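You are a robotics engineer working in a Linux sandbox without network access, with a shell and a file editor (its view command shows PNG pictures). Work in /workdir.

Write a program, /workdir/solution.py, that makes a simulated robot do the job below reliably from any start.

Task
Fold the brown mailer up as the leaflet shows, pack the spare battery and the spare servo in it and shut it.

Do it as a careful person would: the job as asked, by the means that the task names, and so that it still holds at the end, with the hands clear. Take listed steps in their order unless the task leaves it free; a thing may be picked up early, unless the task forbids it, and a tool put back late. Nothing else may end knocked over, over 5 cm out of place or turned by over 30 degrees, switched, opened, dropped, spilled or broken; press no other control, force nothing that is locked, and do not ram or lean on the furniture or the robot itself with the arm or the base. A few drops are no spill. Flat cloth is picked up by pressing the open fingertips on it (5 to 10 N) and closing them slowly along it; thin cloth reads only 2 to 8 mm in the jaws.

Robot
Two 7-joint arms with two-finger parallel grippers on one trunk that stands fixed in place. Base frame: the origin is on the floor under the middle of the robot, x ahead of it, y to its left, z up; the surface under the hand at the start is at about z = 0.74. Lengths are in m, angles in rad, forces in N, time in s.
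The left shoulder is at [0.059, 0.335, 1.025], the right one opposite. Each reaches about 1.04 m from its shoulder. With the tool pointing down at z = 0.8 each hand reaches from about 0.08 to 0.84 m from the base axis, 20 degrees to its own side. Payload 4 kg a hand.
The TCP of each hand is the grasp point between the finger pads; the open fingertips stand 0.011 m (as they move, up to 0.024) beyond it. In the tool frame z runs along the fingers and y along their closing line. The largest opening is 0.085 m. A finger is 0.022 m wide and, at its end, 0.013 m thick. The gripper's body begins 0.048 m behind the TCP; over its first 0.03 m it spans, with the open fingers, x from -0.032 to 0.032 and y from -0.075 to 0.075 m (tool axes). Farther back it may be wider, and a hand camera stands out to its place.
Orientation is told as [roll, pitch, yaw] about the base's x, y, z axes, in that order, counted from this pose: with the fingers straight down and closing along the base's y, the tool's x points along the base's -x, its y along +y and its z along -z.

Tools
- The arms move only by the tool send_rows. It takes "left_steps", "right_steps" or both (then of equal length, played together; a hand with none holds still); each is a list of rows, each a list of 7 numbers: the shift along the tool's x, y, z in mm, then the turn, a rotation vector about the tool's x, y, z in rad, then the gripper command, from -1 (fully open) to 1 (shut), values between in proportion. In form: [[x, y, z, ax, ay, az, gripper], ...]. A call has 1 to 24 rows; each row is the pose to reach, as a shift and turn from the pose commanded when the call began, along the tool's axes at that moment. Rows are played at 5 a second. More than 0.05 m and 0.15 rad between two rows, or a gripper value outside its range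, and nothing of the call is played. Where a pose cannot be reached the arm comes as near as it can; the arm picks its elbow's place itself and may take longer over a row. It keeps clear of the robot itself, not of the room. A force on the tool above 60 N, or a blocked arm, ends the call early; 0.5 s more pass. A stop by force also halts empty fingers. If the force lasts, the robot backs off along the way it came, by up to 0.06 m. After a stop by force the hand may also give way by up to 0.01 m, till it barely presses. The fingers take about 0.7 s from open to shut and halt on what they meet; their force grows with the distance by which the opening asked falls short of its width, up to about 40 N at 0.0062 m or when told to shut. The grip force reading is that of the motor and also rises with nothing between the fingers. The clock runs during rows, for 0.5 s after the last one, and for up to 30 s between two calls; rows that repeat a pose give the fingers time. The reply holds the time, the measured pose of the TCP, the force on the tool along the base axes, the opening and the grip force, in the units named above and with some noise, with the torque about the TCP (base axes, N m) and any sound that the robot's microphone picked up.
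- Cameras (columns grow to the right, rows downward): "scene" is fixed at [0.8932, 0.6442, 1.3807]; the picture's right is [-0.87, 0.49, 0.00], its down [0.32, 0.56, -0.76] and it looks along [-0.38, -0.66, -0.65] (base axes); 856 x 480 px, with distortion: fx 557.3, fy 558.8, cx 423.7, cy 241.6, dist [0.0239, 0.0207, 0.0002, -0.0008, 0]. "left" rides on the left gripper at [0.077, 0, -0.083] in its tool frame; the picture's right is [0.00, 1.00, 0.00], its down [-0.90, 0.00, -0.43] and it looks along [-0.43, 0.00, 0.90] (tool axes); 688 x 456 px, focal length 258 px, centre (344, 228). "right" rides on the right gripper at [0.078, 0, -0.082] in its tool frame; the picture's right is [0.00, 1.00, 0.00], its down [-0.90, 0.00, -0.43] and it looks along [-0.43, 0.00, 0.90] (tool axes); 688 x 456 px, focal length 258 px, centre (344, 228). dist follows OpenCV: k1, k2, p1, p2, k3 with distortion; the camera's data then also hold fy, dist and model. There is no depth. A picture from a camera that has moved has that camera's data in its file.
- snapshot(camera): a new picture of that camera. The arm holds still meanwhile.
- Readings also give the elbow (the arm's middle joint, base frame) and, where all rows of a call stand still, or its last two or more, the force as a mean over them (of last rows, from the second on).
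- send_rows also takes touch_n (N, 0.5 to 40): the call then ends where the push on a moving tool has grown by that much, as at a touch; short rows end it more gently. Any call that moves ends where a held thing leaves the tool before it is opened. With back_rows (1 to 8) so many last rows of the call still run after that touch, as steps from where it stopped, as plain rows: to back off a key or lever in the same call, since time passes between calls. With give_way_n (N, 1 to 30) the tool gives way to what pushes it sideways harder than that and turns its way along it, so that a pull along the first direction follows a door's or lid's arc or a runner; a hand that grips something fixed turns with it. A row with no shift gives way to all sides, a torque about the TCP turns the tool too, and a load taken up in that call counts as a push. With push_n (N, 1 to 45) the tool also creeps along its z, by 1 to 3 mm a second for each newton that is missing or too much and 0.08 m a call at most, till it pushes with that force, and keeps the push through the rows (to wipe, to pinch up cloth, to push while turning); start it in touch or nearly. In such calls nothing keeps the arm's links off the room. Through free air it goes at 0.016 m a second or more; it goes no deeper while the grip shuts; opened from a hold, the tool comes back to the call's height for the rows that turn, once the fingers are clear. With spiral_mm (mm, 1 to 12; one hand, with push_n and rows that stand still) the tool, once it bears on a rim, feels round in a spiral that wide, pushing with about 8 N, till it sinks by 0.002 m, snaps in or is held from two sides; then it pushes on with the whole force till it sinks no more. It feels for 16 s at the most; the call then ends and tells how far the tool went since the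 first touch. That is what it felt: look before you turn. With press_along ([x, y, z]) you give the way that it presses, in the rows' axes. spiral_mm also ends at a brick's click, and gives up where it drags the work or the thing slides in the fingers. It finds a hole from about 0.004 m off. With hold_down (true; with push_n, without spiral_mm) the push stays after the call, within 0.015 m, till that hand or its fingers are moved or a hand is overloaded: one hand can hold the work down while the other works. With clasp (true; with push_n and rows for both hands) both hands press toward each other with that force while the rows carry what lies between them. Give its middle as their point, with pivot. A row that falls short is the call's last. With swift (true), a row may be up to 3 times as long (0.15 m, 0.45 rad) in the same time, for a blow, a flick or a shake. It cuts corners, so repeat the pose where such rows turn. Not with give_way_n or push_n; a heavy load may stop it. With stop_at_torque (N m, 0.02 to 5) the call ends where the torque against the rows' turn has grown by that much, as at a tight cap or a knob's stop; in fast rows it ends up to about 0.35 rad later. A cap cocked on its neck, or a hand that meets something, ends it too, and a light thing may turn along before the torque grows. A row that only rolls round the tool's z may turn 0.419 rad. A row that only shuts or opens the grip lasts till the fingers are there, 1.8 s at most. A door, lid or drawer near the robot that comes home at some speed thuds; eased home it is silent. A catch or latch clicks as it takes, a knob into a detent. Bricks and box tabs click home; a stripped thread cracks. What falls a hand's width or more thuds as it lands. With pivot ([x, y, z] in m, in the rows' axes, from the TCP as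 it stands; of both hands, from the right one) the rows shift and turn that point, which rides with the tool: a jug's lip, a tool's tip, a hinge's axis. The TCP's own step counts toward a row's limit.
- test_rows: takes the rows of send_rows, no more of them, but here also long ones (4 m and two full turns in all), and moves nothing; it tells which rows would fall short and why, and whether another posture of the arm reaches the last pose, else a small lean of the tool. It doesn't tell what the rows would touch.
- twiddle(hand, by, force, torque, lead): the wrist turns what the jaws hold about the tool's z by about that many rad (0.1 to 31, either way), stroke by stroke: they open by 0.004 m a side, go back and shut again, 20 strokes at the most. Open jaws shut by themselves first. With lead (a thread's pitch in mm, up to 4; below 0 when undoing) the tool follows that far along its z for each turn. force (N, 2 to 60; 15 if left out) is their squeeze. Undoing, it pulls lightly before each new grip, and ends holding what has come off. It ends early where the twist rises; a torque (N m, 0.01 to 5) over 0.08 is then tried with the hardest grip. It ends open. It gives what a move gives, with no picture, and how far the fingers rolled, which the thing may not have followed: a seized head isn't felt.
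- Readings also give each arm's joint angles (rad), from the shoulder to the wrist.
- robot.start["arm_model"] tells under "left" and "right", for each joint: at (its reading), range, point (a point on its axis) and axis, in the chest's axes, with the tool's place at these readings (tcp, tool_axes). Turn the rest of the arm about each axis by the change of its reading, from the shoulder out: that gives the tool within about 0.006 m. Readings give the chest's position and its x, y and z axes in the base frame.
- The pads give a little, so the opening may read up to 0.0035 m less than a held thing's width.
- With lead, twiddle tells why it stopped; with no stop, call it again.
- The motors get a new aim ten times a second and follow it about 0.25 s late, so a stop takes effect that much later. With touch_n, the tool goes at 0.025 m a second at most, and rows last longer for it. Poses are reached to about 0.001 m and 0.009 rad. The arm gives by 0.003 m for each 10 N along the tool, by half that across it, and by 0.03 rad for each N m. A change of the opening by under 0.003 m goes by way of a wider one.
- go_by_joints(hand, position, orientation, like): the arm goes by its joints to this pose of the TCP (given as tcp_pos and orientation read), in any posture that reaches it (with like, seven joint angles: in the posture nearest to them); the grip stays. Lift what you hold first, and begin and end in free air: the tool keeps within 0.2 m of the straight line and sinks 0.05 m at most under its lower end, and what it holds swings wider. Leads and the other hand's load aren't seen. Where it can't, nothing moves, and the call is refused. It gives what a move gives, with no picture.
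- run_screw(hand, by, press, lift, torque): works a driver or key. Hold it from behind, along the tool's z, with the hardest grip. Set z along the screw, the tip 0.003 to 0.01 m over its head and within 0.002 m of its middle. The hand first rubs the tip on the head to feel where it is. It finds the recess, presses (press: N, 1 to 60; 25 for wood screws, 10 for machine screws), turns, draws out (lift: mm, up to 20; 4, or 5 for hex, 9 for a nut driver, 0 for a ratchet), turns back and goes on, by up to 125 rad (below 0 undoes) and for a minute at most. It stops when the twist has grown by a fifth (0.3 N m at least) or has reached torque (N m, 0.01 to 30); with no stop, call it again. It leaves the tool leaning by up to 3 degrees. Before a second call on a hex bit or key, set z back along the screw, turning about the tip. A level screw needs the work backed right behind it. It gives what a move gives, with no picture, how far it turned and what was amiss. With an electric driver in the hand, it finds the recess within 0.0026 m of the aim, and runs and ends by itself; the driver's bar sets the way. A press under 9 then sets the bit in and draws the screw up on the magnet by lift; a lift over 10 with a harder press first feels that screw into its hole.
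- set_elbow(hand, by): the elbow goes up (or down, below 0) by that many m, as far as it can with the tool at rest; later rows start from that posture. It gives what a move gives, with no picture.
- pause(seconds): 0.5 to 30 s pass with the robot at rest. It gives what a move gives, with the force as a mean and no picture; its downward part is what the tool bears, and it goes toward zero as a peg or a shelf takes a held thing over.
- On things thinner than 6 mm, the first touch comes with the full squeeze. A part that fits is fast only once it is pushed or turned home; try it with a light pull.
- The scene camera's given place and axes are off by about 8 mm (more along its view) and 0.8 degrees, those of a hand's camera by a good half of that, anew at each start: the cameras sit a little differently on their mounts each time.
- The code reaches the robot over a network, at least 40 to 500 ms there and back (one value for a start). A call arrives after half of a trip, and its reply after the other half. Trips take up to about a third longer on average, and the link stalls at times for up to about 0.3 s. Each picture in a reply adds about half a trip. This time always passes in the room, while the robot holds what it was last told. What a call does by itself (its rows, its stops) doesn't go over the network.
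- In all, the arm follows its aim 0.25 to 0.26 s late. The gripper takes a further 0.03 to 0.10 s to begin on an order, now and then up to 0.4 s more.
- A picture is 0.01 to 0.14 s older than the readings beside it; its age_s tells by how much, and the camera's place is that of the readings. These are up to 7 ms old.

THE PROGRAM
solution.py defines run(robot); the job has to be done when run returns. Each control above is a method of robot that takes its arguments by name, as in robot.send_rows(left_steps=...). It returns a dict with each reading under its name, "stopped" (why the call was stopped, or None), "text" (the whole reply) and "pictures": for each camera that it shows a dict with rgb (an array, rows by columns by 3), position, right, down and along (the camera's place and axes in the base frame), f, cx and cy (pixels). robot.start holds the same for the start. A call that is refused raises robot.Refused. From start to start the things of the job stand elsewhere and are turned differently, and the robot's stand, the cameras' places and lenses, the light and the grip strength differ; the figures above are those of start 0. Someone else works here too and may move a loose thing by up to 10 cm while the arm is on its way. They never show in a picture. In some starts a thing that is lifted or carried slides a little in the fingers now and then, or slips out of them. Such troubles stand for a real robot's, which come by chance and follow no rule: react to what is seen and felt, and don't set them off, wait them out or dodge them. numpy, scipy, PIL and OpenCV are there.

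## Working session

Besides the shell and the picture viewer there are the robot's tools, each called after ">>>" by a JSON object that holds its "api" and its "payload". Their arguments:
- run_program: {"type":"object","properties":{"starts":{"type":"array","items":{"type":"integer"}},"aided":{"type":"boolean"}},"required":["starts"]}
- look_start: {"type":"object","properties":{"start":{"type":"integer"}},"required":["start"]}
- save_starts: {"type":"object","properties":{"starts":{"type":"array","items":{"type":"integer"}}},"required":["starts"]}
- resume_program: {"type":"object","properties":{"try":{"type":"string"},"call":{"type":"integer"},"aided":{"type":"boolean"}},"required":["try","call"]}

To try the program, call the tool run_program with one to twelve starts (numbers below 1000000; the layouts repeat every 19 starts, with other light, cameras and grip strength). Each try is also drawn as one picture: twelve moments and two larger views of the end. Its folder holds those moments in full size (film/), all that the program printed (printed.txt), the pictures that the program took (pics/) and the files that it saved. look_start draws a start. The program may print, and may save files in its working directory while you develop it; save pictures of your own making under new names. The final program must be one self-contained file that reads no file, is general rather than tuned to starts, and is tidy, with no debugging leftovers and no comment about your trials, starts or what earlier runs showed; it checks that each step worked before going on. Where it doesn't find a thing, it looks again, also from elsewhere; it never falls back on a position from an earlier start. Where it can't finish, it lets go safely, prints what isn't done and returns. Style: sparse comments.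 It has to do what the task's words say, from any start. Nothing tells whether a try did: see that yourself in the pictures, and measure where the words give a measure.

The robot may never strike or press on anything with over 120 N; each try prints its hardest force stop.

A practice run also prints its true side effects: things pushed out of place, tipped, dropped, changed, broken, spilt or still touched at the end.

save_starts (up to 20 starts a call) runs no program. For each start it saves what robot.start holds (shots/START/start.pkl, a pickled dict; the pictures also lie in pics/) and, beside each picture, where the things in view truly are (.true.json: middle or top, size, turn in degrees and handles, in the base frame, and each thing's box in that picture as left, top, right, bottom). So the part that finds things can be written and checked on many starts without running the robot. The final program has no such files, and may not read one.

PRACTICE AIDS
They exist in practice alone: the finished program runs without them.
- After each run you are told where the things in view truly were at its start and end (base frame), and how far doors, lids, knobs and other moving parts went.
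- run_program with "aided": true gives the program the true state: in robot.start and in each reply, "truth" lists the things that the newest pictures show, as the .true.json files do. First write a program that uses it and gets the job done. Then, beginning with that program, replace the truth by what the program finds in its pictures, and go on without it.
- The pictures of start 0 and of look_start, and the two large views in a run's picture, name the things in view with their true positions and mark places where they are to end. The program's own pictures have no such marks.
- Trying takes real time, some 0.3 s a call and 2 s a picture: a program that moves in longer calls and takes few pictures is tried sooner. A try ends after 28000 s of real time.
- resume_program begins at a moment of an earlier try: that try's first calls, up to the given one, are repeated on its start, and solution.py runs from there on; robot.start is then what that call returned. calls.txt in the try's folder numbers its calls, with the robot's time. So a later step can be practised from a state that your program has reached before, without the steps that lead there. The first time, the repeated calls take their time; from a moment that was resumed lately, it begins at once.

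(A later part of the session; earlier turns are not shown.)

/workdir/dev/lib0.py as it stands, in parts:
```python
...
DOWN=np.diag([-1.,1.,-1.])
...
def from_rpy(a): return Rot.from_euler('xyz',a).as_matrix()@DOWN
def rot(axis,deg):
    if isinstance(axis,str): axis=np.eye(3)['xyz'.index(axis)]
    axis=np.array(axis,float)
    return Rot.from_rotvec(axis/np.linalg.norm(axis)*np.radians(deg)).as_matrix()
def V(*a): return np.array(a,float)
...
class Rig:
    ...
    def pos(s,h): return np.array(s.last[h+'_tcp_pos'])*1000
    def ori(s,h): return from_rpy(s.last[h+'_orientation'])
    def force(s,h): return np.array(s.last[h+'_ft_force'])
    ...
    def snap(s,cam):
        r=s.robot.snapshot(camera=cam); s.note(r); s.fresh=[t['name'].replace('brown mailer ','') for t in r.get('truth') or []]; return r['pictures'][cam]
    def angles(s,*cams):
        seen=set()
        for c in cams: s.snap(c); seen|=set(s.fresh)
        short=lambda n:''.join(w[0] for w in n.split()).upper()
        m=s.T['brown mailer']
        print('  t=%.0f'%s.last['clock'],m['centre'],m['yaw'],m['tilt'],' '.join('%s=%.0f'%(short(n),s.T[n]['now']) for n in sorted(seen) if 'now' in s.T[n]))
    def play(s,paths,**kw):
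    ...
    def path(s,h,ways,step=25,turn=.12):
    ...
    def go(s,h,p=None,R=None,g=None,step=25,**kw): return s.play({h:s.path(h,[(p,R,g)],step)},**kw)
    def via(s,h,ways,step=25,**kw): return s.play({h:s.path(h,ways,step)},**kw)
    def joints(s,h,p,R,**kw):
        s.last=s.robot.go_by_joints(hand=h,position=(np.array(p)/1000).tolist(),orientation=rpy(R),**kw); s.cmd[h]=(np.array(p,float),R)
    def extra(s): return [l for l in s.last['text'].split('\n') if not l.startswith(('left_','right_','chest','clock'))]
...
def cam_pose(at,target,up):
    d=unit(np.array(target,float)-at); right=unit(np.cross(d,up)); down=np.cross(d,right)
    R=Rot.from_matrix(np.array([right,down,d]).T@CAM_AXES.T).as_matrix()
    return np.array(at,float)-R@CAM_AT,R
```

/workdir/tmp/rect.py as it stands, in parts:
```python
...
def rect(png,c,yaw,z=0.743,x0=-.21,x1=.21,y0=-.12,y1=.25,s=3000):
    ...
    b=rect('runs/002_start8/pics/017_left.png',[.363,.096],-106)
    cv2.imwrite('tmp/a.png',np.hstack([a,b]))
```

>>> {"api": "run_program", "payload": {"starts": [16]}}

```text
start 16: the program crashed; ended at 3 s after 2 calls; force stops 0; side effects: none; picture: runs/004_start16/film.png
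truly, at the start (base frame, m): brown mailer middle [0.46, 0.121, 0.741], turned -97.0 degrees; spare battery middle [0.61, -0.096, 0.748], turned -108.0 degrees; brown mailer inside top [0.464, 0.121, 0.743], turned -97.0 degrees; spare servo middle [0.468, -0.167, 0.749], turned -28.0 degrees; brown mailer right inner wall middle [0.438, -0.041, 0.741], turned to -0.0 degrees (shut 90.0, open 0.0); brown mailer left wall top middle [0.477, 0.255, 0.741], turned to -0.0 degrees (shut 90.0, open 0.0); brown mailer left outer wall middle [0.473, 0.226, 0.741], turned to -0.0 degrees (shut 90.0, open 0.0); brown mailer left inner wall middle [0.481, 0.284, 0.741], turned to -0.0 degrees (shut 90.0, open 0.0); brown mailer left back ear middle [0.543, 0.206, 0.741], turned to 0.0 degrees (shut 90.0, open 0.0); brown mailer right wall top middle [0.442, -0.012, 0.741], turned to -0.0 degrees (shut 90.0, open 0.0); brown mailer left front ear middle [0.401, 0.225, 0.741], turned to -0.0 degrees (shut 90.0, open 0.0); brown mailer right back ear middle [0.518, 0.018, 0.741], turned to 0.0 degrees (shut 90.0, open 0.0); brown mailer right outer wall middle [0.446, 0.017, 0.741], turned to -0.0 degrees (shut 90.0, open 0.0); brown mailer right lid wing middle [0.592, 0.017, 0.741], turned to 0.0 degrees (shut 90.0, open 0.0); brown mailer left lid wing middle [0.614, 0.188, 0.741], turned to 0.0 degrees (shut 90.0, open 0.0); brown mailer back wall middle [0.532, 0.112, 0.741], turned to -0.0 degrees (shut 90.0, open 0.0)
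truly, at the end (base frame, m): brown mailer middle [0.46, 0.121, 0.741], turned -97.0 degrees; spare battery middle [0.61, -0.096, 0.748], turned -108.0 degrees; brown mailer inside top [0.464, 0.121, 0.743], turned -97.0 degrees; spare servo middle [0.468, -0.167, 0.749], turned -28.0 degrees; brown mailer back wall middle [0.532, 0.112, 0.741], turned to -0.0 degrees (shut 90.0, open 0.0); brown mailer left outer wall middle [0.473, 0.226, 0.741], turned to -0.0 degrees (shut 90.0, open 0.0); brown mailer left back ear middle [0.543, 0.206, 0.741], turned to 0.0 degrees (shut 90.0, open 0.0); brown mailer front wall middle [0.388, 0.131, 0.741], turned to 0.0 degrees (shut 90.0, open 0.0); brown mailer left wall top middle [0.477, 0.255, 0.741], turned to -0.0 degrees (shut 90.0, open 0.0); brown mailer left front ear middle [0.401, 0.225, 0.741], turned to -0.0 degrees (shut 90.0, open 0.0); brown mailer lid middle [0.603, 0.103, 0.741], turned to -0.0 degrees (shut 90.0, open 0.0); brown mailer left inner wall middle [0.481, 0.284, 0.741], turned to -0.0 degrees (shut 90.0, open 0.0); brown mailer right outer wall middle [0.446, 0.017, 0.741], turned to -0.0 degrees (shut 90.0, open 0.0); brown mailer right back ear middle [0.518, 0.018, 0.741], turned to 0.0 degrees (shut 90.0, open 0.0); brown mailer left lid wing middle [0.614, 0.188, 0.741], turned to 0.0 degrees (shut 90.0, open 0.0); brown mailer right front ear middle [0.376, 0.037, 0.741], turned to -0.0 degrees (shut 90.0, open 0.0)
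truly, parts that move: brown mailer right inner wall turns from 90 (shut) to 0 (open) degrees: -0 at the start, -0 to -0 on the way, -0 at the end; brown mailer left wall top turns from 90 (shut) to 0 (open) degrees: -0 at the start, -0 to -0 on the way, -0 at the end; brown mailer left outer wall turns from 90 (shut) to 0 (open) degrees: -0 at the start, -0 to -0 on the way, -0 at the end; brown mailer left inner wall turns from 90 (shut) to 0 (open) degrees: -0 at the start, -0 to -0 on the way, -0 at the end; brown mailer left back ear turns from 90 (shut) to 0 (open) degrees: 0 at the start, 0 to 0 on the way, 0 at the end; brown mailer right wall top turns from 90 (shut) to 0 (open) degrees: -0 at the start, -0 to -0 on the way, -0 at the end; brown mailer left front ear turns from 90 (shut) to 0 (open) degrees: -0 at the start, -0 to -0 on the way, -0 at the end; brown mailer right back ear turns from 90 (shut) to 0 (open) degrees: 0 at the start, 0 to 0 on the way, 0 at the end
[480.   27.8 975.4] [[ 0.   1.  -0. ]
 [-0.4  0.   0.9]
 [ 0.9 -0.   0.4]]
Traceback (most recent call last):
  File "solution.py", line 77, in run
    r.joints('right',p,R); print(r.last['right_joint angles'])
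    ~~~~~~~~^^^^^^^^^^^^^
  File "solution.py", line 61, in joints
    s.last=s.robot.go_by_joints(hand=h,position=(np.array(p)/1000).tolist(),orientation=rpy(R),**kw); s.cmd[h]=(np.array(p,float),R)
           ~~~~~~~~~~~~~~~~~~~~^^^^^^^^^^^^^^^^^^^^^^^^^^^^^^^^^^^^^^^^^^^^^^^^^^^^^^^^^^^^^^^^^^^^^
Refused: it found no way there; nothing moved
```

```bash
cd /workdir; cat > dev/e2.py <<'EOF'
def run(robot):
    r=Rig(robot)
    P=V(480,100,850)
    R=rot('x',-70)@rot('z',90)@DOWN
    r.go('left',P+V(0,150,100),DOWN,0)
    r.go('left',P,R,0)
    C=P-R[:,2]*30
    n=rot('x',-70)@V(0,-1,0)
    at=C+n*190
    p,Rc=cam_pose(at,C,V(-1,0,0))
    print(r.pos('left'),np.degrees(r.last['left_orientation']),p,Rc)
    print(r.go('right',p+V(0,0,60),Rc),r.go('right',p,Rc),r.pos('right'),r.extra())
    r.snap('right')
    def show():
        print(r.last['left_tcp_pos'],r.last['left_orientation'],r.last['left_finger_gap']); r.snap('right')
    show()
    r.go('left',P,R@rot('z',90),0); show()
    r.go('left',g=85); r.go('left'); show()
    r.go('left',g=40); r.go('left'); show()
    r.go('left',g=0); r.go('left');r.snap('left'); r.snap('scene')
EOF
cat dev/lib0.py dev/e2.py > solution.py
```

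```text
(no output)
```

>>> {"api": "run_program", "payload": {"starts": [16], "aided": true}}

```text
start 16: the program ran to its end; ended at 24 s after 18 calls; force stops 0; side effects: none; picture: runs/005_start16/film.png
truly, at the start (base frame, m): brown mailer middle [0.46, 0.121, 0.741], turned -97.0 degrees; spare battery middle [0.61, -0.096, 0.748], turned -108.0 degrees; brown mailer inside top [0.464, 0.121, 0.743], turned -97.0 degrees; spare servo middle [0.468, -0.167, 0.749], turned -28.0 degrees; brown mailer right inner wall middle [0.438, -0.041, 0.741], turned to -0.0 degrees (shut 90.0, open 0.0); brown mailer left wall top middle [0.477, 0.255, 0.741], turned to -0.0 degrees (shut 90.0, open 0.0); brown mailer left outer wall middle [0.473, 0.226, 0.741], turned to -0.0 degrees (shut 90.0, open 0.0); brown mailer left inner wall middle [0.481, 0.284, 0.741], turned to -0.0 degrees (shut 90.0, open 0.0); brown mailer left back ear middle [0.543, 0.206, 0.741], turned to 0.0 degrees (shut 90.0, open 0.0); brown mailer right wall top middle [0.442, -0.012, 0.741], turned to -0.0 degrees (shut 90.0, open 0.0); brown mailer left front ear middle [0.401, 0.225, 0.741], turned to -0.0 degrees (shut 90.0, open 0.0); brown mailer right back ear middle [0.518, 0.018, 0.741], turned to 0.0 degrees (shut 90.0, open 0.0); brown mailer right outer wall middle [0.446, 0.017, 0.741], turned to -0.0 degrees (shut 90.0, open 0.0); brown mailer right lid wing middle [0.592, 0.017, 0.741], turned to 0.0 degrees (shut 90.0, open 0.0); brown mailer left lid wing middle [0.614, 0.188, 0.741], turned to 0.0 degrees (shut 90.0, open 0.0); brown mailer back wall middle [0.532, 0.112, 0.741], turned to -0.0 degrees (shut 90.0, open 0.0)
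truly, at the end (base frame, m): brown mailer middle [0.46, 0.121, 0.741], turned -97.0 degrees; spare battery middle [0.61, -0.096, 0.748], turned -108.0 degrees; brown mailer inside top [0.464, 0.121, 0.743], turned -97.0 degrees; spare servo middle [0.468, -0.167, 0.749], turned -28.0 degrees; brown mailer back wall middle [0.532, 0.112, 0.741], turned to -0.0 degrees (shut 90.0, open 0.0); brown mailer right outer wall middle [0.446, 0.017, 0.741], turned to -0.0 degrees (shut 90.0, open 0.0); brown mailer right back ear middle [0.518, 0.018, 0.741], turned to 0.0 degrees (shut 90.0, open 0.0); brown mailer front wall middle [0.388, 0.131, 0.741], turned to 0.0 degrees (shut 90.0, open 0.0); brown mailer right wall top middle [0.442, -0.012, 0.741], turned to -0.0 degrees (shut 90.0, open 0.0); brown mailer right front ear middle [0.376, 0.037, 0.741], turned to -0.0 degrees (shut 90.0, open 0.0); brown mailer lid middle [0.603, 0.103, 0.741], turned to -0.0 degrees (shut 90.0, open 0.0); brown mailer left back ear middle [0.543, 0.206, 0.741], turned to 0.0 degrees (shut 90.0, open 0.0); brown mailer left outer wall middle [0.473, 0.226, 0.741], turned to -0.0 degrees (shut 90.0, open 0.0); brown mailer right lid wing middle [0.592, 0.017, 0.741], turned to 0.0 degrees (shut 90.0, open 0.0); brown mailer left front ear middle [0.401, 0.225, 0.741], turned to -0.0 degrees (shut 90.0, open 0.0); brown mailer right inner wall middle [0.438, -0.041, 0.741], turned to -0.0 degrees (shut 90.0, open 0.0)
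truly, parts that move: brown mailer right inner wall turns from 90 (shut) to 0 (open) degrees: -0 at the start, -0 to -0 on the way, -0 at the end; brown mailer left wall top turns from 90 (shut) to 0 (open) degrees: -0 at the start, -0 to -0 on the way, -0 at the end; brown mailer left outer wall turns from 90 (shut) to 0 (open) degrees: -0 at the start, -0 to -0 on the way, -0 at the end; brown mailer left inner wall turns from 90 (shut) to 0 (open) degrees: -0 at the start, -0 to -0 on the way, -0 at the end; brown mailer left back ear turns from 90 (shut) to 0 (open) degrees: 0 at the start, 0 to 0 on the way, 0 at the end; brown mailer right wall top turns from 90 (shut) to 0 (open) degrees: -0 at the start, -0 to -0 on the way, -0 at the end; brown mailer left front ear turns from 90 (shut) to 0 (open) degrees: -0 at the start, -0 to -0 on the way, -0 at the end; brown mailer right back ear turns from 90 (shut) to 0 (open) degrees: 0 at the start, 0 to 0 on the way, 0 at the end
[480.5  99.6 850.2] [ 0.6 69.7 90.3] [514.6 100.1 937.5] [[-0.9 -0.  -0.4]
 [-0.1  0.9  0.3]
 [ 0.4  0.3 -0.8]]
None None [514.1 101.3 937.2] ["right joints allow a turn about the tool's z of: [5.76, -0.698]"]
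[0.4804, 0.0995, 0.8502] [0.005, 1.217, 1.571] 0.0002
[0.4799, 0.1008, 0.85] [-1.22, 0.002, 0.0] 0.0002
[0.4803, 0.1007, 0.85] [-1.22, 0.002, 0.0] 0.0852
[0.4803, 0.1007, 0.85] [-1.22, 0.002, 0.0] 0.0395
```

```bash
cd /workdir; ls runs/005_start16/pics | grep png | tr '\n' ' '; cat > tmp/g.py <<'EOF'
import json,numpy as np,cv2,glob,sys
sys.path.insert(0,'dev'); from lib0 import *
fs=sorted(glob.glob('runs/005_start16/pics/*right.png'))[-4:]
poses=[([0.4804, 0.0995, 0.8502],[0.005, 1.217, 1.571],'x'),([0.4799, 0.1008, 0.85],[-1.22, 0.002, 0.0],'y'),([0.4803, 0.1007, 0.85],[-1.22, 0.002, 0.0],'y'),([0.4803, 0.1007, 0.85],[-1.22, 0.002, 0.0],'y')]
out=[]
for f,(p,o,ax) in zip(fs,poses):
    cam=json.load(open(f.replace('.png','.json'))); im=cv2.imread(f); R=from_rpy(o)
    best=None
    n=np.array(cam['position'])-p
    a=0 if abs(R[:,0]@n)<abs(R[:,1]@n) else 1
    s=3
    A,Z=np.meshgrid(np.arange(-110,110,1/s),np.arange(-220,40,1/s))
    P=np.array(p)+(A[...,None]*R[:,a]+Z[...,None]*R[:,2])/1000-cam['position']
    d=P@cam['along']; u=P@cam['right']/d; v=P@cam['down']/d
    w=cv2.remap(im,(u*cam['f']+cam['cx']).astype('f4'),(v*cam['f']+cam['cy']).astype('f4'),cv2.INTER_CUBIC)
    w=(255*(w/255.)**.5).astype('u1')
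    for k in range(-100,110,20): cv2.line(w,((k+110)*s,0),((k+110)*s,9999),(0,255,0) if k else (0,0,255),1)
    for k in range(-220,40,20): cv2.line(w,(0,(k+220)*s),(9999,(k+220)*s),(0,255,0) if k else (0,0,255),1)
    cv2.putText(w,'xy'[a],(5,20),0,.7,(0,0,255))
    out.append(w)
cv2.imwrite('tmp/a.png',np.vstack([np.hstack(out[:2]),np.hstack(out[2:])]))
EOF
python3 tmp/g.py
```

```text
000_left.png 000_right.png 000_scene.png 006_right.png 007_right.png 010_right.png 013_right.png 017_right.png 020_left.png 021_scene.png 
```

View /workdir/tmp/a.png

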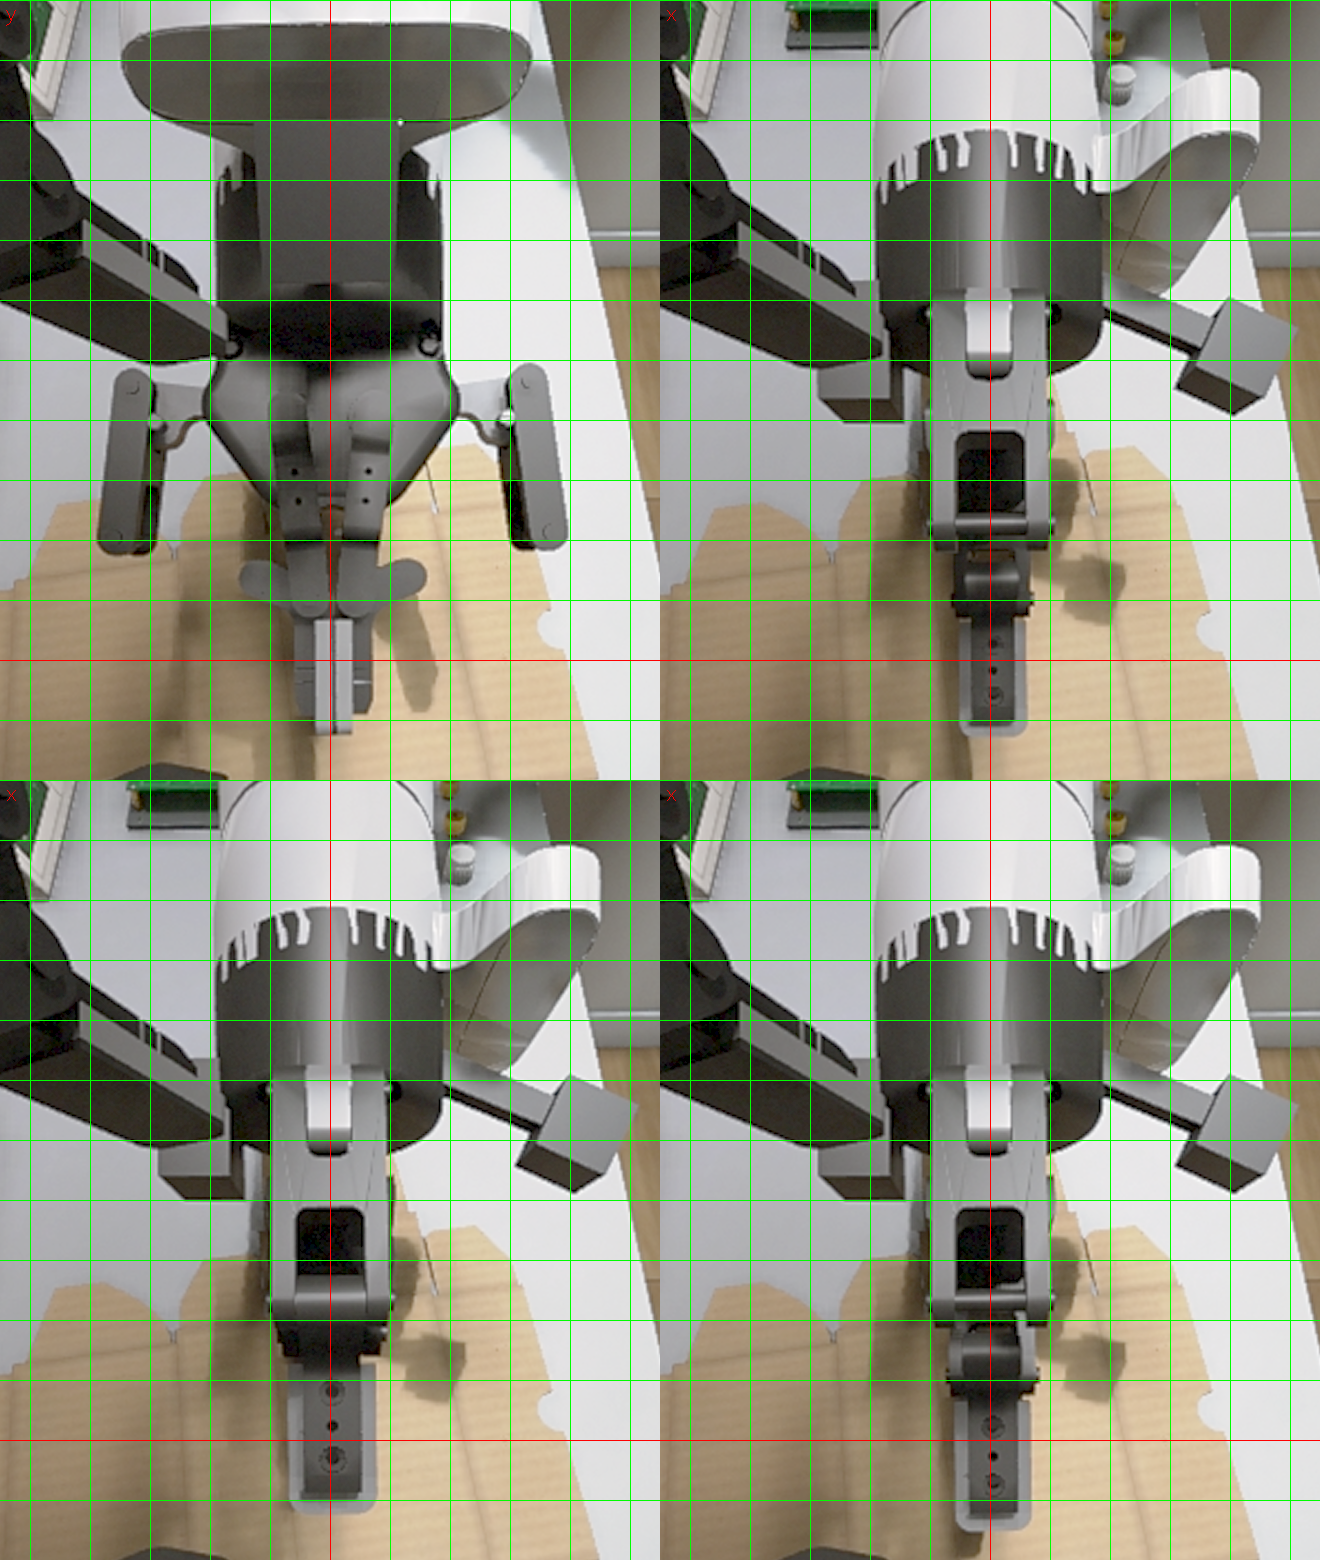

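```bash
cd /workdir; cat >> dev/lib0.py <<'EOF'
FLAT={'back wall':(0,73.1),'front wall':(0,-72.5),'left back ear':(-94.9,71.4),'left front ear':(-94.9,-71.4),'right back ear':(94.9,71.4),'right front ear':(94.9,-71.4),
'left inner wall':(-163.8,0),'right inner wall':(163.8,0),'left outer wall':(-105.1,0),'right outer wall':(105.1,0),'left wall top':(-134.9,0),'right wall top':(134.9,0),
'left lid wing':(-86.2,144.4),'right lid wing':(86.2,144.4),'lid':(0,144.4),'tuck flap':(0,212.1),'brown mailer':(0,0)}
PIV={'back wall':(0,46.5),'front wall':(0,-46.5),'left outer wall':(-78.3,0),'right outer wall':(78.3,0)}
class Frame:
    def __init__(s,x,y,yaw,z=740.): s.o=V(x,y,z); s.yaw=yaw; s.R=rot('z',yaw)
    def p(s,*a): return s.o+s.R@np.array(a if len(a)==3 else a[0],float)
    def inv(s,p): return s.R.T@(p-s.o)
def true_frame(r):
    m=r.T['brown mailer']; A=[(0,0)]; B=[m['centre'][:2]]
    fresh={n:t for n,t in r.T.items() if t['at']==m['at']}
    flat=all(abs(t.get('now',0))<1 for n,t in fresh.items() if n in FLAT)
    for n,t in fresh.items():
        if n in PIV: A.append(PIV[n]); B.append(t['pivot'][:2])
        if flat and n in FLAT: A.append(FLAT[n]); B.append(t['centre'][:2])
    A=np.array(A,float); B=np.array(B)*1000; a=A-A.mean(0); b=B-B.mean(0)
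    yaw=np.degrees(np.arctan2((a[:,0]*b[:,1]-a[:,1]*b[:,0]).sum(),(a*b).sum())) if len(A)>2 else m['yaw']
    yaw=m['yaw']+np.clip((yaw-m['yaw']+180)%360-180,-.5,.5)
    o=B.mean(0)-rot('z',yaw)[:2,:2]@A.mean(0)
    return Frame(*o,yaw)
def hand(cam,lx=0,ly=0):
    "camera side at heading cam (deg); wrist leaning by lx, ly (deg) toward +x, +y"
    R=rot('z',cam-180)@DOWN
    a=np.hypot(lx,ly)
    return rot((-ly,lx,0),a)@R if a else R
def tip_len(g): return float(np.interp(g,[0,10,20,40,60,85],[24,24.3,24.1,22.5,19,11]))
def tcp(F,tip,R,g=0,off=(0,0,0)):
    Rw=F.R@R
    return F.p(tip)-Rw@(V(0,0,tip_len(g))+off),Rw,g
def low(R,g=0):
    return 11*abs(R[2,0])+(g/2+6.5)*abs(R[2,1])
EOF
cat > dev/e3.py <<'EOF'
def run(robot):
    r=Rig(robot); F=true_frame(r); print(F.o,F.yaw)
    def rep(tag,h='right'):
        print(tag,'tip',F.inv(r.pos(h)+r.ori(h)[:,2]*24),'f',F.R.T@r.force(h),'other',F.R.T@r.force('left' if h=='right' else 'right'),(r.last['stopped'] or '')[:60],r.extra()[1:])
    Rh=hand(200,-28,10)
    r.via('left',[tcp(F,(-40,25,100),Rh),tcp(F,(-40,25,low(Rh)+6),Rh)])
    r.go('left',r.cmd['left'][0]-V(0,0,10),step=1,touch_n=2); rep('touch','left')
    r.go('left',r.cmd['left'][0]-V(0,0,4)); r.go('left'); rep('press','left')
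    R=hand(-90)
    r.via('right',[tcp(F,(35,-120,100),R),tcp(F,(35,-115,4),R)]); rep('pre')
    r.go('right',r.cmd['right'][0]-V(0,0,10),step=1,touch_n=2); rep('table')
    r.go('right',r.pos('right')+V(0,0,.6)); rep('up')
    r.go('right',r.cmd['right'][0]+F.R@V(0,12,0),step=1,touch_n=2); rep('edge')
    t=F.inv(r.pos('right')+r.ori('right')[:,2]*24)
    L=-46.5-(t[1]+11); print('L',L)
    def at(a,ov): return tcp(F,(35,-46.5-11-(L-ov)*np.cos(np.radians(a)),t[2]+(L-ov)*np.sin(np.radians(a))),R)
    r.go('right',*at(0,2)); r.via('right',[at(0,2)]*3); rep('push')
    for a in range(10,70,10):
        r.via('right',[at(a-7,2),at(a-4,2),at(a,2),at(a,2),at(a,2)]); rep(a); r.angles('right')
    r.snap('scene')
    for y in (-75,-68,-60,-52,-45):
        r.via('right',[tcp(F,(35,y,38),R)]*4); rep(y); r.angles('right')
    r.via('right',[tcp(F,(35,-120,38),R),tcp(F,(35,-120,100),R)]); r.angles('right')
    for i in range(2): robot.pause(seconds=20); r.angles('right')
    r.snap('scene')
EOF
cat dev/lib0.py dev/e3.py > solution.py
```

```text
(no output)
```

>>> {"api": "run_program", "payload": {"starts": [16], "aided": true}}

```text
start 16: the program ran to its end; ended at 90 s after 40 calls; force stops 0; side effects: none; picture: runs/006_start16/film.png
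truly, at the start (base frame, m): brown mailer middle [0.46, 0.121, 0.741], turned -97.0 degrees; spare battery middle [0.61, -0.096, 0.748], turned -108.0 degrees; brown mailer inside top [0.464, 0.121, 0.743], turned -97.0 degrees; spare servo middle [0.468, -0.167, 0.749], turned -28.0 degrees; brown mailer right inner wall middle [0.438, -0.041, 0.741], turned to -0.0 degrees (shut 90.0, open 0.0); brown mailer left wall top middle [0.477, 0.255, 0.741], turned to -0.0 degrees (shut 90.0, open 0.0); brown mailer left outer wall middle [0.473, 0.226, 0.741], turned to -0.0 degrees (shut 90.0, open 0.0); brown mailer left inner wall middle [0.481, 0.284, 0.741], turned to -0.0 degrees (shut 90.0, open 0.0); brown mailer left back ear middle [0.543, 0.206, 0.741], turned to 0.0 degrees (shut 90.0, open 0.0); brown mailer right wall top middle [0.442, -0.012, 0.741], turned to -0.0 degrees (shut 90.0, open 0.0); brown mailer left front ear middle [0.401, 0.225, 0.741], turned to -0.0 degrees (shut 90.0, open 0.0); brown mailer right back ear middle [0.518, 0.018, 0.741], turned to 0.0 degrees (shut 90.0, open 0.0); brown mailer right outer wall middle [0.446, 0.017, 0.741], turned to -0.0 degrees (shut 90.0, open 0.0); brown mailer right lid wing middle [0.592, 0.017, 0.741], turned to 0.0 degrees (shut 90.0, open 0.0); brown mailer left lid wing middle [0.614, 0.188, 0.741], turned to 0.0 degrees (shut 90.0, open 0.0); brown mailer back wall middle [0.532, 0.112, 0.741], turned to -0.0 degrees (shut 90.0, open 0.0)
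truly, at the end (base frame, m): brown mailer middle [0.469, 0.12, 0.742], turned -97.0 degrees; spare battery middle [0.61, -0.096, 0.748], turned -108.0 degrees; brown mailer inside top [0.473, 0.12, 0.743], turned -97.0 degrees; spare servo middle [0.468, -0.167, 0.749], turned -28.0 degrees; brown mailer left outer wall middle [0.482, 0.224, 0.742], turned to -0.0 degrees (shut 90.0, open 0.0); brown mailer front wall middle [0.397, 0.129, 0.742], turned to -0.0 degrees (shut 90.0, open 0.0); brown mailer left back ear middle [0.551, 0.206, 0.742], turned to 0.0 degrees (shut 90.0, open 0.0); brown mailer left wall top middle [0.485, 0.254, 0.742], turned to -0.0 degrees (shut 90.0, open 0.0); brown mailer right front ear middle [0.387, 0.034, 0.742], turned to 0.0 degrees (shut 90.0, open 0.0); brown mailer back wall middle [0.542, 0.112, 0.741], turned to 0.0 degrees (shut 90.0, open 0.0); brown mailer left front ear middle [0.409, 0.223, 0.742], turned to 0.0 degrees (shut 90.0, open 0.0); brown mailer left inner wall middle [0.488, 0.283, 0.742], turned to -0.0 degrees (shut 90.0, open 0.0); brown mailer left lid wing middle [0.623, 0.188, 0.742], turned to 0.0 degrees (shut 90.0, open 0.0); brown mailer lid middle [0.613, 0.103, 0.742], turned to 0.0 degrees (shut 90.0, open 0.0); brown mailer right outer wall middle [0.457, 0.016, 0.742], turned to 0.0 degrees (shut 90.0, open 0.0); brown mailer right wall top middle [0.453, -0.014, 0.742], turned to -0.0 degrees (shut 90.0, open 0.0)
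truly, parts that move: brown mailer right inner wall turns from 90 (shut) to 0 (open) degrees: -0 at the start, -0 to -0 on the way, -0 at the end; brown mailer left wall top turns from 90 (shut) to 0 (open) degrees: -0 at the start, -0 to -0 on the way, -0 at the end; brown mailer left outer wall turns from 90 (shut) to 0 (open) degrees: -0 at the start, -0 to -0 on the way, -0 at the end; brown mailer left inner wall turns from 90 (shut) to 0 (open) degrees: -0 at the start, -0 to -0 on the way, -0 at the end; brown mailer left back ear turns from 90 (shut) to 0 (open) degrees: 0 at the start, 0 to 0 on the way, 0 at the end; brown mailer right wall top turns from 90 (shut) to 0 (open) degrees: -0 at the start, -0 to -0 on the way, -0 at the end; brown mailer left front ear turns from 90 (shut) to 0 (open) degrees: -0 at the start, -0 to -0 on the way, 0 at the end; brown mailer right back ear turns from 90 (shut) to 0 (open) degrees: 0 at the start, 0 to 0 on the way, 0 at the end
-0.3 -0.4  0.5] other [-0.   0.2  0. ]  []
L 45.521833169166854
push tip [  35.8 -101.3   -0.2] f [-0.8 -2.1  2.7] other [-0.2 -0.   0.3]  []
10 tip [  34.8 -100.5    7.1] f [-0.2 -0.  -0.2] other [-0.3 -0.  -0.1]  []
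  t=24 [0.469, 0.12, 0.742] -97.0 0 BW=0 FW=-0 LBE=0 LFE=0 LIW=-0 LLW=0 LOW=-0 LWT=-0 RFE=0 RIW=-0 ROW=0 RWT=-0
20 tip [ 35.3 -98.6  15.2] f [0.1 0.3 0. ] other [-1.   0.4 -0.4]  []
  t=26 [0.469, 0.12, 0.742] -97.0 0 BW=0 FW=-0 LBE=0 LFE=0 LIW=-0 LLW=0 LOW=-0 LWT=-0 RFE=0 RIW=-0 ROW=0 RWT=-0
30 tip [ 35.2 -94.4  21.3] f [ 0.6  0.2 -0.8] other [ 0.  -0.3  0.2]  []
  t=28 [0.469, 0.12, 0.742] -97.0 0 BW=0 FW=-0 LBE=0 LFE=0 LIW=-0 LLW=0 LOW=-0 LWT=-0 RFE=0 RIW=-0 ROW=0 RWT=-0
40 tip [ 35.2 -90.3  27.4] f [-0.7 -0.3  0.4] other [0.  0.7 0.3]  []
  t=30 [0.469, 0.12, 0.742] -97.0 0 BW=0 FW=-0 LBE=0 LFE=0 LIW=-0 LLW=0 LOW=-0 LWT=-0 RFE=0 RIW=-0 ROW=0 RWT=-0
50 tip [ 34.6 -85.   34. ] f [ 0.  -0.2  0.1] other [1.  0.3 0.5]  []
  t=32 [0.469, 0.12, 0.742] -97.0 0 BW=0 FW=-0 LBE=0 LFE=0 LIW=-0 LLW=0 LOW=-0 LWT=-0 RFE=0 RIW=-0 ROW=0 RWT=-0
60 tip [ 35.4 -79.1  37.7] f [ 0.3 -0.2  0.4] other [ 0.2 -0.3 -0.4]  []
  t=34 [0.469, 0.12, 0.742] -97.0 0 BW=0 FW=-0 LBE=0 LFE=0 LIW=-0 LLW=0 LOW=-0 LWT=-0 RFE=0 RIW=-0 ROW=0 RWT=-0
-75 tip [ 35.2 -74.8  37.8] f [-0.9  0.3 -0.6] other [-0.3  0.4 -0.2]  []
  t=37 [0.469, 0.12, 0.742] -97.0 0 BW=0 FW=-0 LBE=0 LFE=0 LIW=-0 LOW=-0 LWT=-0 RBE=0 RFE=0 RIW=-0 ROW=0 RWT=-0
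-68 tip [ 35.1 -67.9  38.3] f [ 0.7 -0.2  0.8] other [ 0.8  0.  -0.9]  []
  t=39 [0.469, 0.12, 0.742] -97.0 0 BW=0 FW=-0 LBE=0 LFE=0 LIW=-0 LOW=-0 LWT=-0 RBE=0 RFE=0 RIW=-0 ROW=0 RWT=-0
-60 tip [ 35.2 -59.8  37.3] f [ 0.1 -0.1  0.3] other [-0.6 -1.2  0. ]  []
  t=40 [0.469, 0.12, 0.742] -97.0 0 BW=0 FW=-0 LBE=0 LFE=0 LIW=-0 LOW=-0 LWT=-0 RBE=0 RFE=0 RIW=-0 ROW=0 RWT=-0
-52 tip [ 35.5 -51.3  37.4] f [ 0.8 -0.1 -0.1] other [0.7 0.4 0.3]  []
  t=42 [0.469, 0.12, 0.742] -97.0 0 BW=0 FW=-0 LBE=0 LFE=0 LIW=-0 LOW=-0 LWT=-0 RBE=0 RFE=0 RIW=-0 ROW=0 RWT=-0
-45 tip [ 36.3 -43.7  37.5] f [-1.  -0.8  0.4] other [ 0.  -0.3  0. ]  []
  t=44 [0.469, 0.12, 0.742] -97.0 0 BW=0 FW=-0 LBE=0 LFE=0 LIW=-0 LOW=-0 LWT=-0 RBE=0 RFE=0 RIW=-0 ROW=0 RWT=-0
  t=47 [0.469, 0.12, 0.742] -97.0 0 BW=0 FW=-0 LBE=0 LFE=0 LIW=-0 LLW=0 LOW=-0 LWT=-0 L=0 RFE=0 ROW=0 RWT=-0
  t=47 [0.469, 0.12, 0.742] -97.0 0 BW=0 FW=-0 LBE=0 LFE=0 LIW=-0 LLW=0 LOW=-0 LWT=-0 L=0 RFE=0 ROW=0 RWT=-0
  t=47 [0.469, 0.12, 0.742] -97.0 0 BW=0 FW=-0 LBE=0 LFE=0 LIW=-0 LLW=0 LOW=-0 LWT=-0 L=0 RFE=0 ROW=0 RWT=-0
```

```bash
cd /workdir; head -12 runs/006_start16/printed.txt; ls runs/006_start16/pics | grep png | tr '\n' ' '
```

```text
[459.6 121.4 740. ] -97.4967184384409
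touch tip [-47.5  22.7 110.2] f [0.8 1.1 0.2] other [-0.2  0.3  0.4]  []
press tip [-48.8  22.  105.1] f [ 0.1 -0.5 -0.5] other [ 0.2 -0.1  0.7]  []
pre tip [  35.8 -114.1    4.2] f [0.5 0.9 0.2] other [ 0.3 -0.7 -0.7]  []
table tip [  35.5 -115.     0. ] f [-0.3 -0.5 -0.3] other [-0.5 -0.5  0.2] stopped in row 6 (right hand): the force on the tool changed ["stopped in row 6 (right hand): the force on the tool changed by as much as was asked; the commanded pose now lies on the row's line, as far along as the tool got"]
up tip [  35.6 -114.9    0. ] f [ 0.4 -0.7 -0.9] other [0.2 1.1 0.3]  []
edge tip [  36. -103.    0.] f [-0.3 -0.4  0.5] other [-0.   0.2  0. ]  []
L 45.521833169166854
push tip [  35.8 -101.3   -0.2] f [-0.8 -2.1  2.7] other [-0.2 -0.   0.3]  []
10 tip [  34.8 -100.5    7.1] f [-0.2 -0.  -0.2] other [-0.3 -0.  -0.1]  []
  t=24 [0.469, 0.12, 0.742] -97.0 0 BW=0 FW=-0 LBE=0 LFE=0 LIW=-0 LLW=0 LOW=-0 LWT=-0 RFE=0 RIW=-0 ROW=0 RWT=-0
20 tip [ 35.3 -98.6  15.2] f [0.1 0.3 0. ] other [-1.   0.4 -0.4]  []
000_left.png 000_right.png 000_scene.png 015_right.png 018_right.png 020_right.png 022_right.png 025_right.png 027_right.png 028_scene.png 030_right.png 032_right.png 035_right.png 037_right.png 039_right.png 042_right.png 045_right.png 048_right.png 049_scene.png 
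```

```bash
cd /workdir; cat > tmp/top.py <<'EOF'
import json,numpy as np,cv2,sys
sys.path.insert(0,'tmp'); from rect import rect
out=[]
for i in range(19):
    ims=[]
    for c in ['scene','left','right']:
        w=rect(f'shots/{i}/pics/000_{c}.png',[0,0],-90,z=.74,x0=-.65,x1=.45,y0=.1,y1=.95,s=340)
        ims.append(w.astype(float))
    w=np.max([im/max(1,np.percentile(im,97))*230 for im in ims],0)
    w=np.clip(w,0,255).astype('u1')
    for y in np.arange(-.4,.7,.2): x=int((.65-y)*340); cv2.line(w,(x,0),(x,999),(0,0,255) if abs(y)<.01 else (0,160,0),1)
    for x in np.arange(.2,1,.2): y=int((.95-x)*340); cv2.line(w,(0,y),(999,y),(0,160,0),1)
    cv2.putText(w,str(i),(5,20),0,.7,(0,0,255),2); out.append(w)
out.append(out[0]*0)
cv2.imwrite('tmp/a.png',np.vstack([np.hstack(out[k*5:k*5+5]) for k in range(4)]))
EOF
python3 tmp/top.py
```

```text
(no output)
```

View /workdir/tmp/a.png

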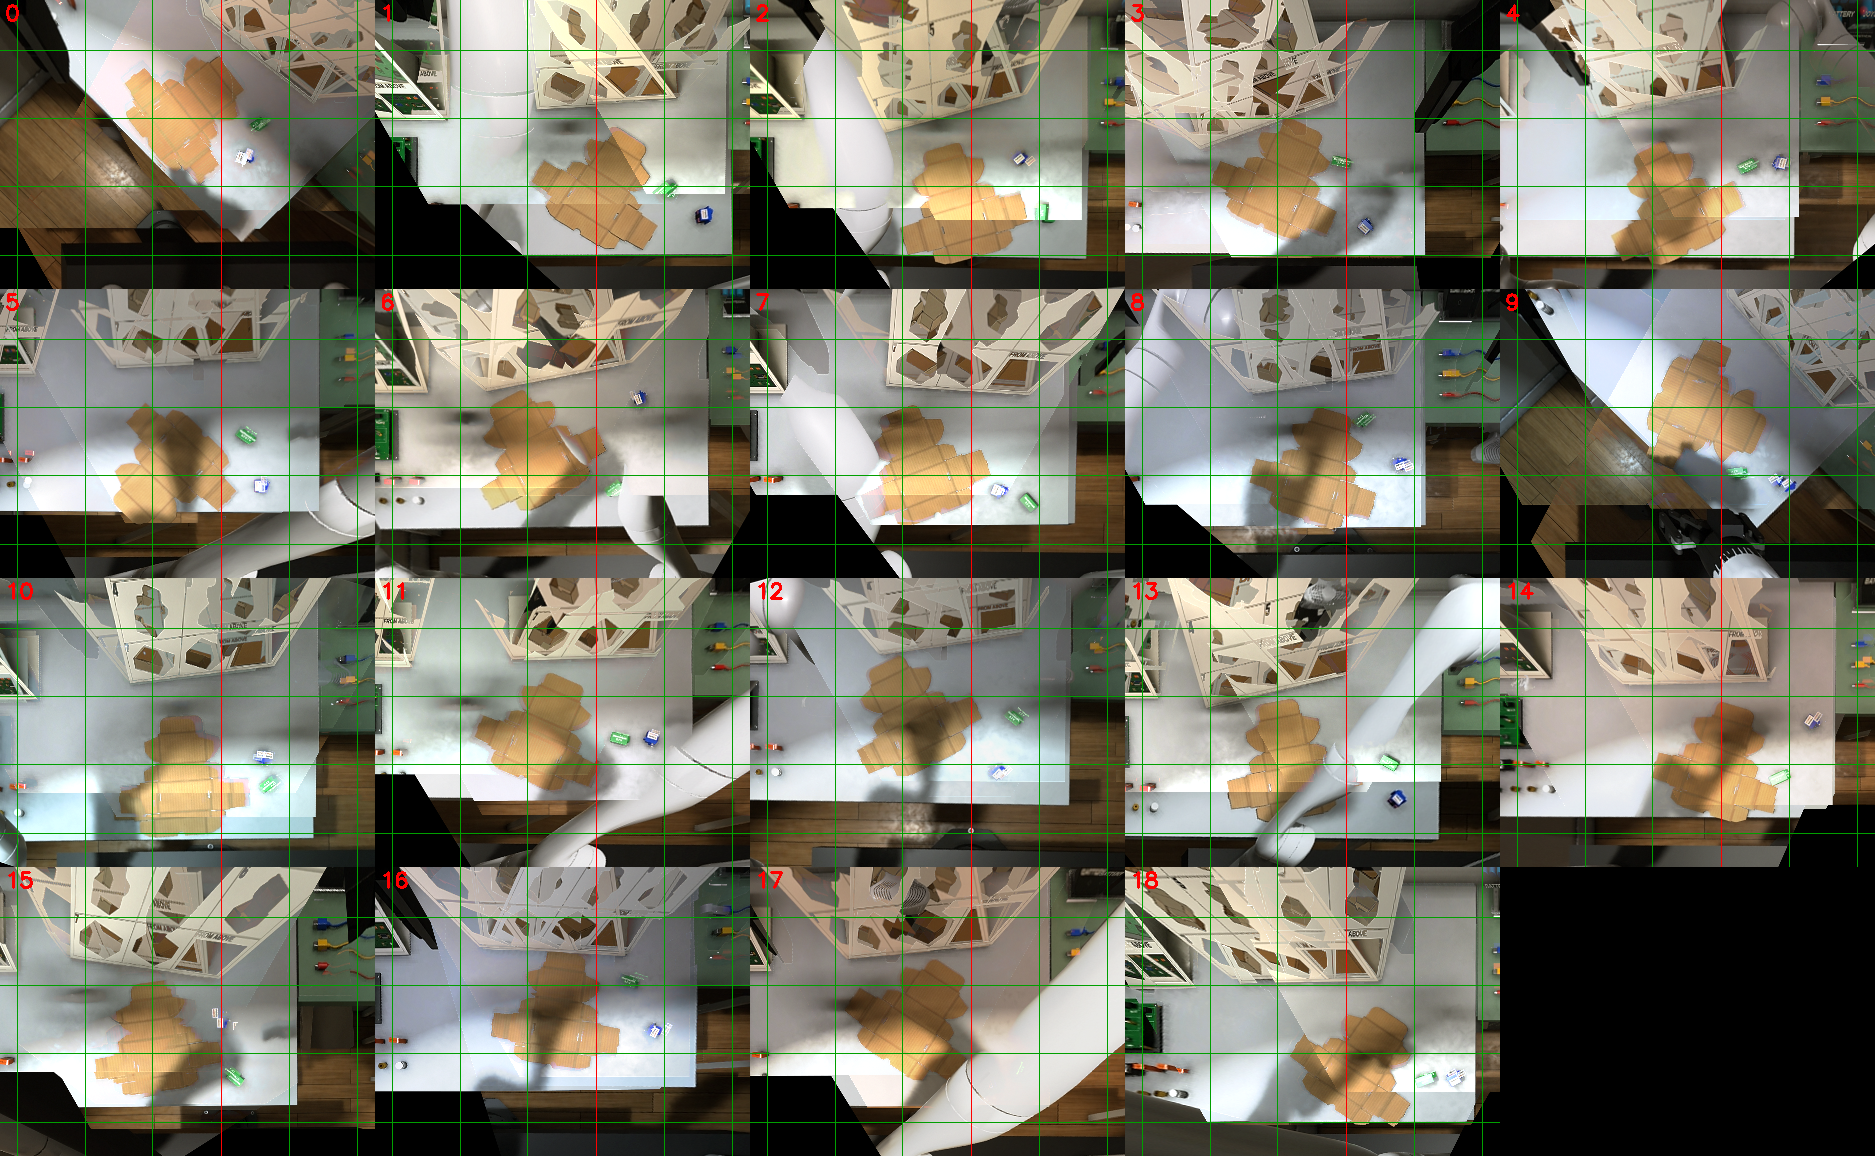

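```bash
cd /workdir; cat >> dev/lib0.py <<'EOF'
def skew(a): return np.array([[0,-a[2],a[1]],[a[2],0,-a[0]],[-a[1],a[0],0]])
class Kin:
    def __init__(s,start,h):
        m=start['arm_model'][h]; s.h=h; s.side=1 if h=='left' else -1
        s.at=np.array(m['at']); s.lim=np.array(m['range']); s.o=np.array(start['chest position'])*1000
        s.pt=np.array(m['point'])*1000+s.o; s.ax=np.array(m['axis']); s.ax/=np.linalg.norm(s.ax,axis=1)[:,None]
        s.tcp=np.array(m['tcp'])*1000+s.o; s.R=Rot.from_matrix(np.array(m['tool_axes']).T).as_matrix()
        s.K=[skew(a) for a in s.ax]; s.K2=[k@k for k in s.K]
    def fk(s,q):
        R=np.eye(3); t=np.zeros(3); P=np.zeros((7,3)); A=np.zeros((7,3))
        for i in range(7):
            P[i]=R@s.pt[i]+t; A[i]=R@s.ax[i]; d=q[i]-s.at[i]
            R=R@(np.eye(3)+np.sin(d)*s.K[i]+(1-np.cos(d))*s.K2[i]); t=P[i]-R@s.pt[i]
        return R@s.tcp+t,R@s.R,P,A
    def ik(s,p,R,q,rest=None,n=40):
        q=np.array(q,float)
        for k in range(n):
            p1,R1,P,A=s.fk(q)
            e=np.r_[(p-p1)/300,Rot.from_matrix(R@R1.T).as_rotvec()]
            J=np.vstack([np.cross(A,p1-P).T/300,A.T])
            Ji=J.T@np.linalg.inv(J@J.T+1e-3*np.eye(6))
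            dq=Ji@e
            if rest is not None and k<n-5:
                w=np.array([.3,0,.3,0,.05,0,0])*(rest-q); dq+=w-Ji@(J@w)
            q+=dq*min(1,.5/(np.abs(dq).max()+1e-9))
            q[[0,2,4,6]]=(q[[0,2,4,6]]+np.pi)%(2*np.pi)-np.pi
            q[[1,3,5]]=np.clip(q[[1,3,5]],s.lim[[1,3,5],0],s.lim[[1,3,5],1])
            if rest is None and np.abs(e).max()<1e-4: break
        return q,np.abs(e).max()
REST=np.array([-.2,.4,-.5,1.6,.2,1.3,0])
def jump(r,h,p,R,g=None):
    k=Kin(r.robot.start,h); q,e=k.ik(p,R,REST,REST)
    r.joints(h,p,R,like=np.clip(q,k.lim[:,0],k.lim[:,1]).tolist())
    print('  jump',h,'ik',np.degrees(q),'%.3f'%e,'got',np.degrees(r.last[h+'_joint angles']))
    if g is not None and g!=r.gap[h]: r.go(h,g=g)
def notes(r): return [l[:200] for l in r.extra() if 'joints allow' not in l and 'by as much as was asked' not in l]
EOF
python3 - <<'EOF'
import re
s=open('/workdir/dev/e3.py').read()
s=s.replace("r.via('left',[tcp(F,(-40,25,100),Rh),tcp(F,(-40,25,low(Rh)+6),Rh)])","jump(r,'left',*tcp(F,(-40,25,100),Rh)); r.via('left',[tcp(F,(-40,25,low(Rh)+6),Rh)])")
s=s.replace("(r.last['stopped'] or '')[:60],r.extra()[1:]","(r.last['stopped'] or '')[:20],notes(r)")
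s=s.replace("for i in range(2): robot.pause(seconds=20); r.angles('right')","for i in range(2): r.last=robot.pause(seconds=20); r.angles('right')")
s=s.replace("r.angles('right')","r.angles('right',only='FW')")
open('/workdir/dev/e3.py','w').write(s)
s=open('/workdir/dev/lib0.py').read()
s=s.replace("def angles(s,*cams):","def angles(s,*cams,only=None):").replace("if 'now' in s.T[n]))","if 'now' in s.T[n] and (abs(s.T[n]['now'])>.5 or short(n)==only)))")
open('/workdir/dev/lib0.py','w').write(s)
EOF
cat dev/lib0.py dev/e3.py > solution.py
```

```text
(no output)
```

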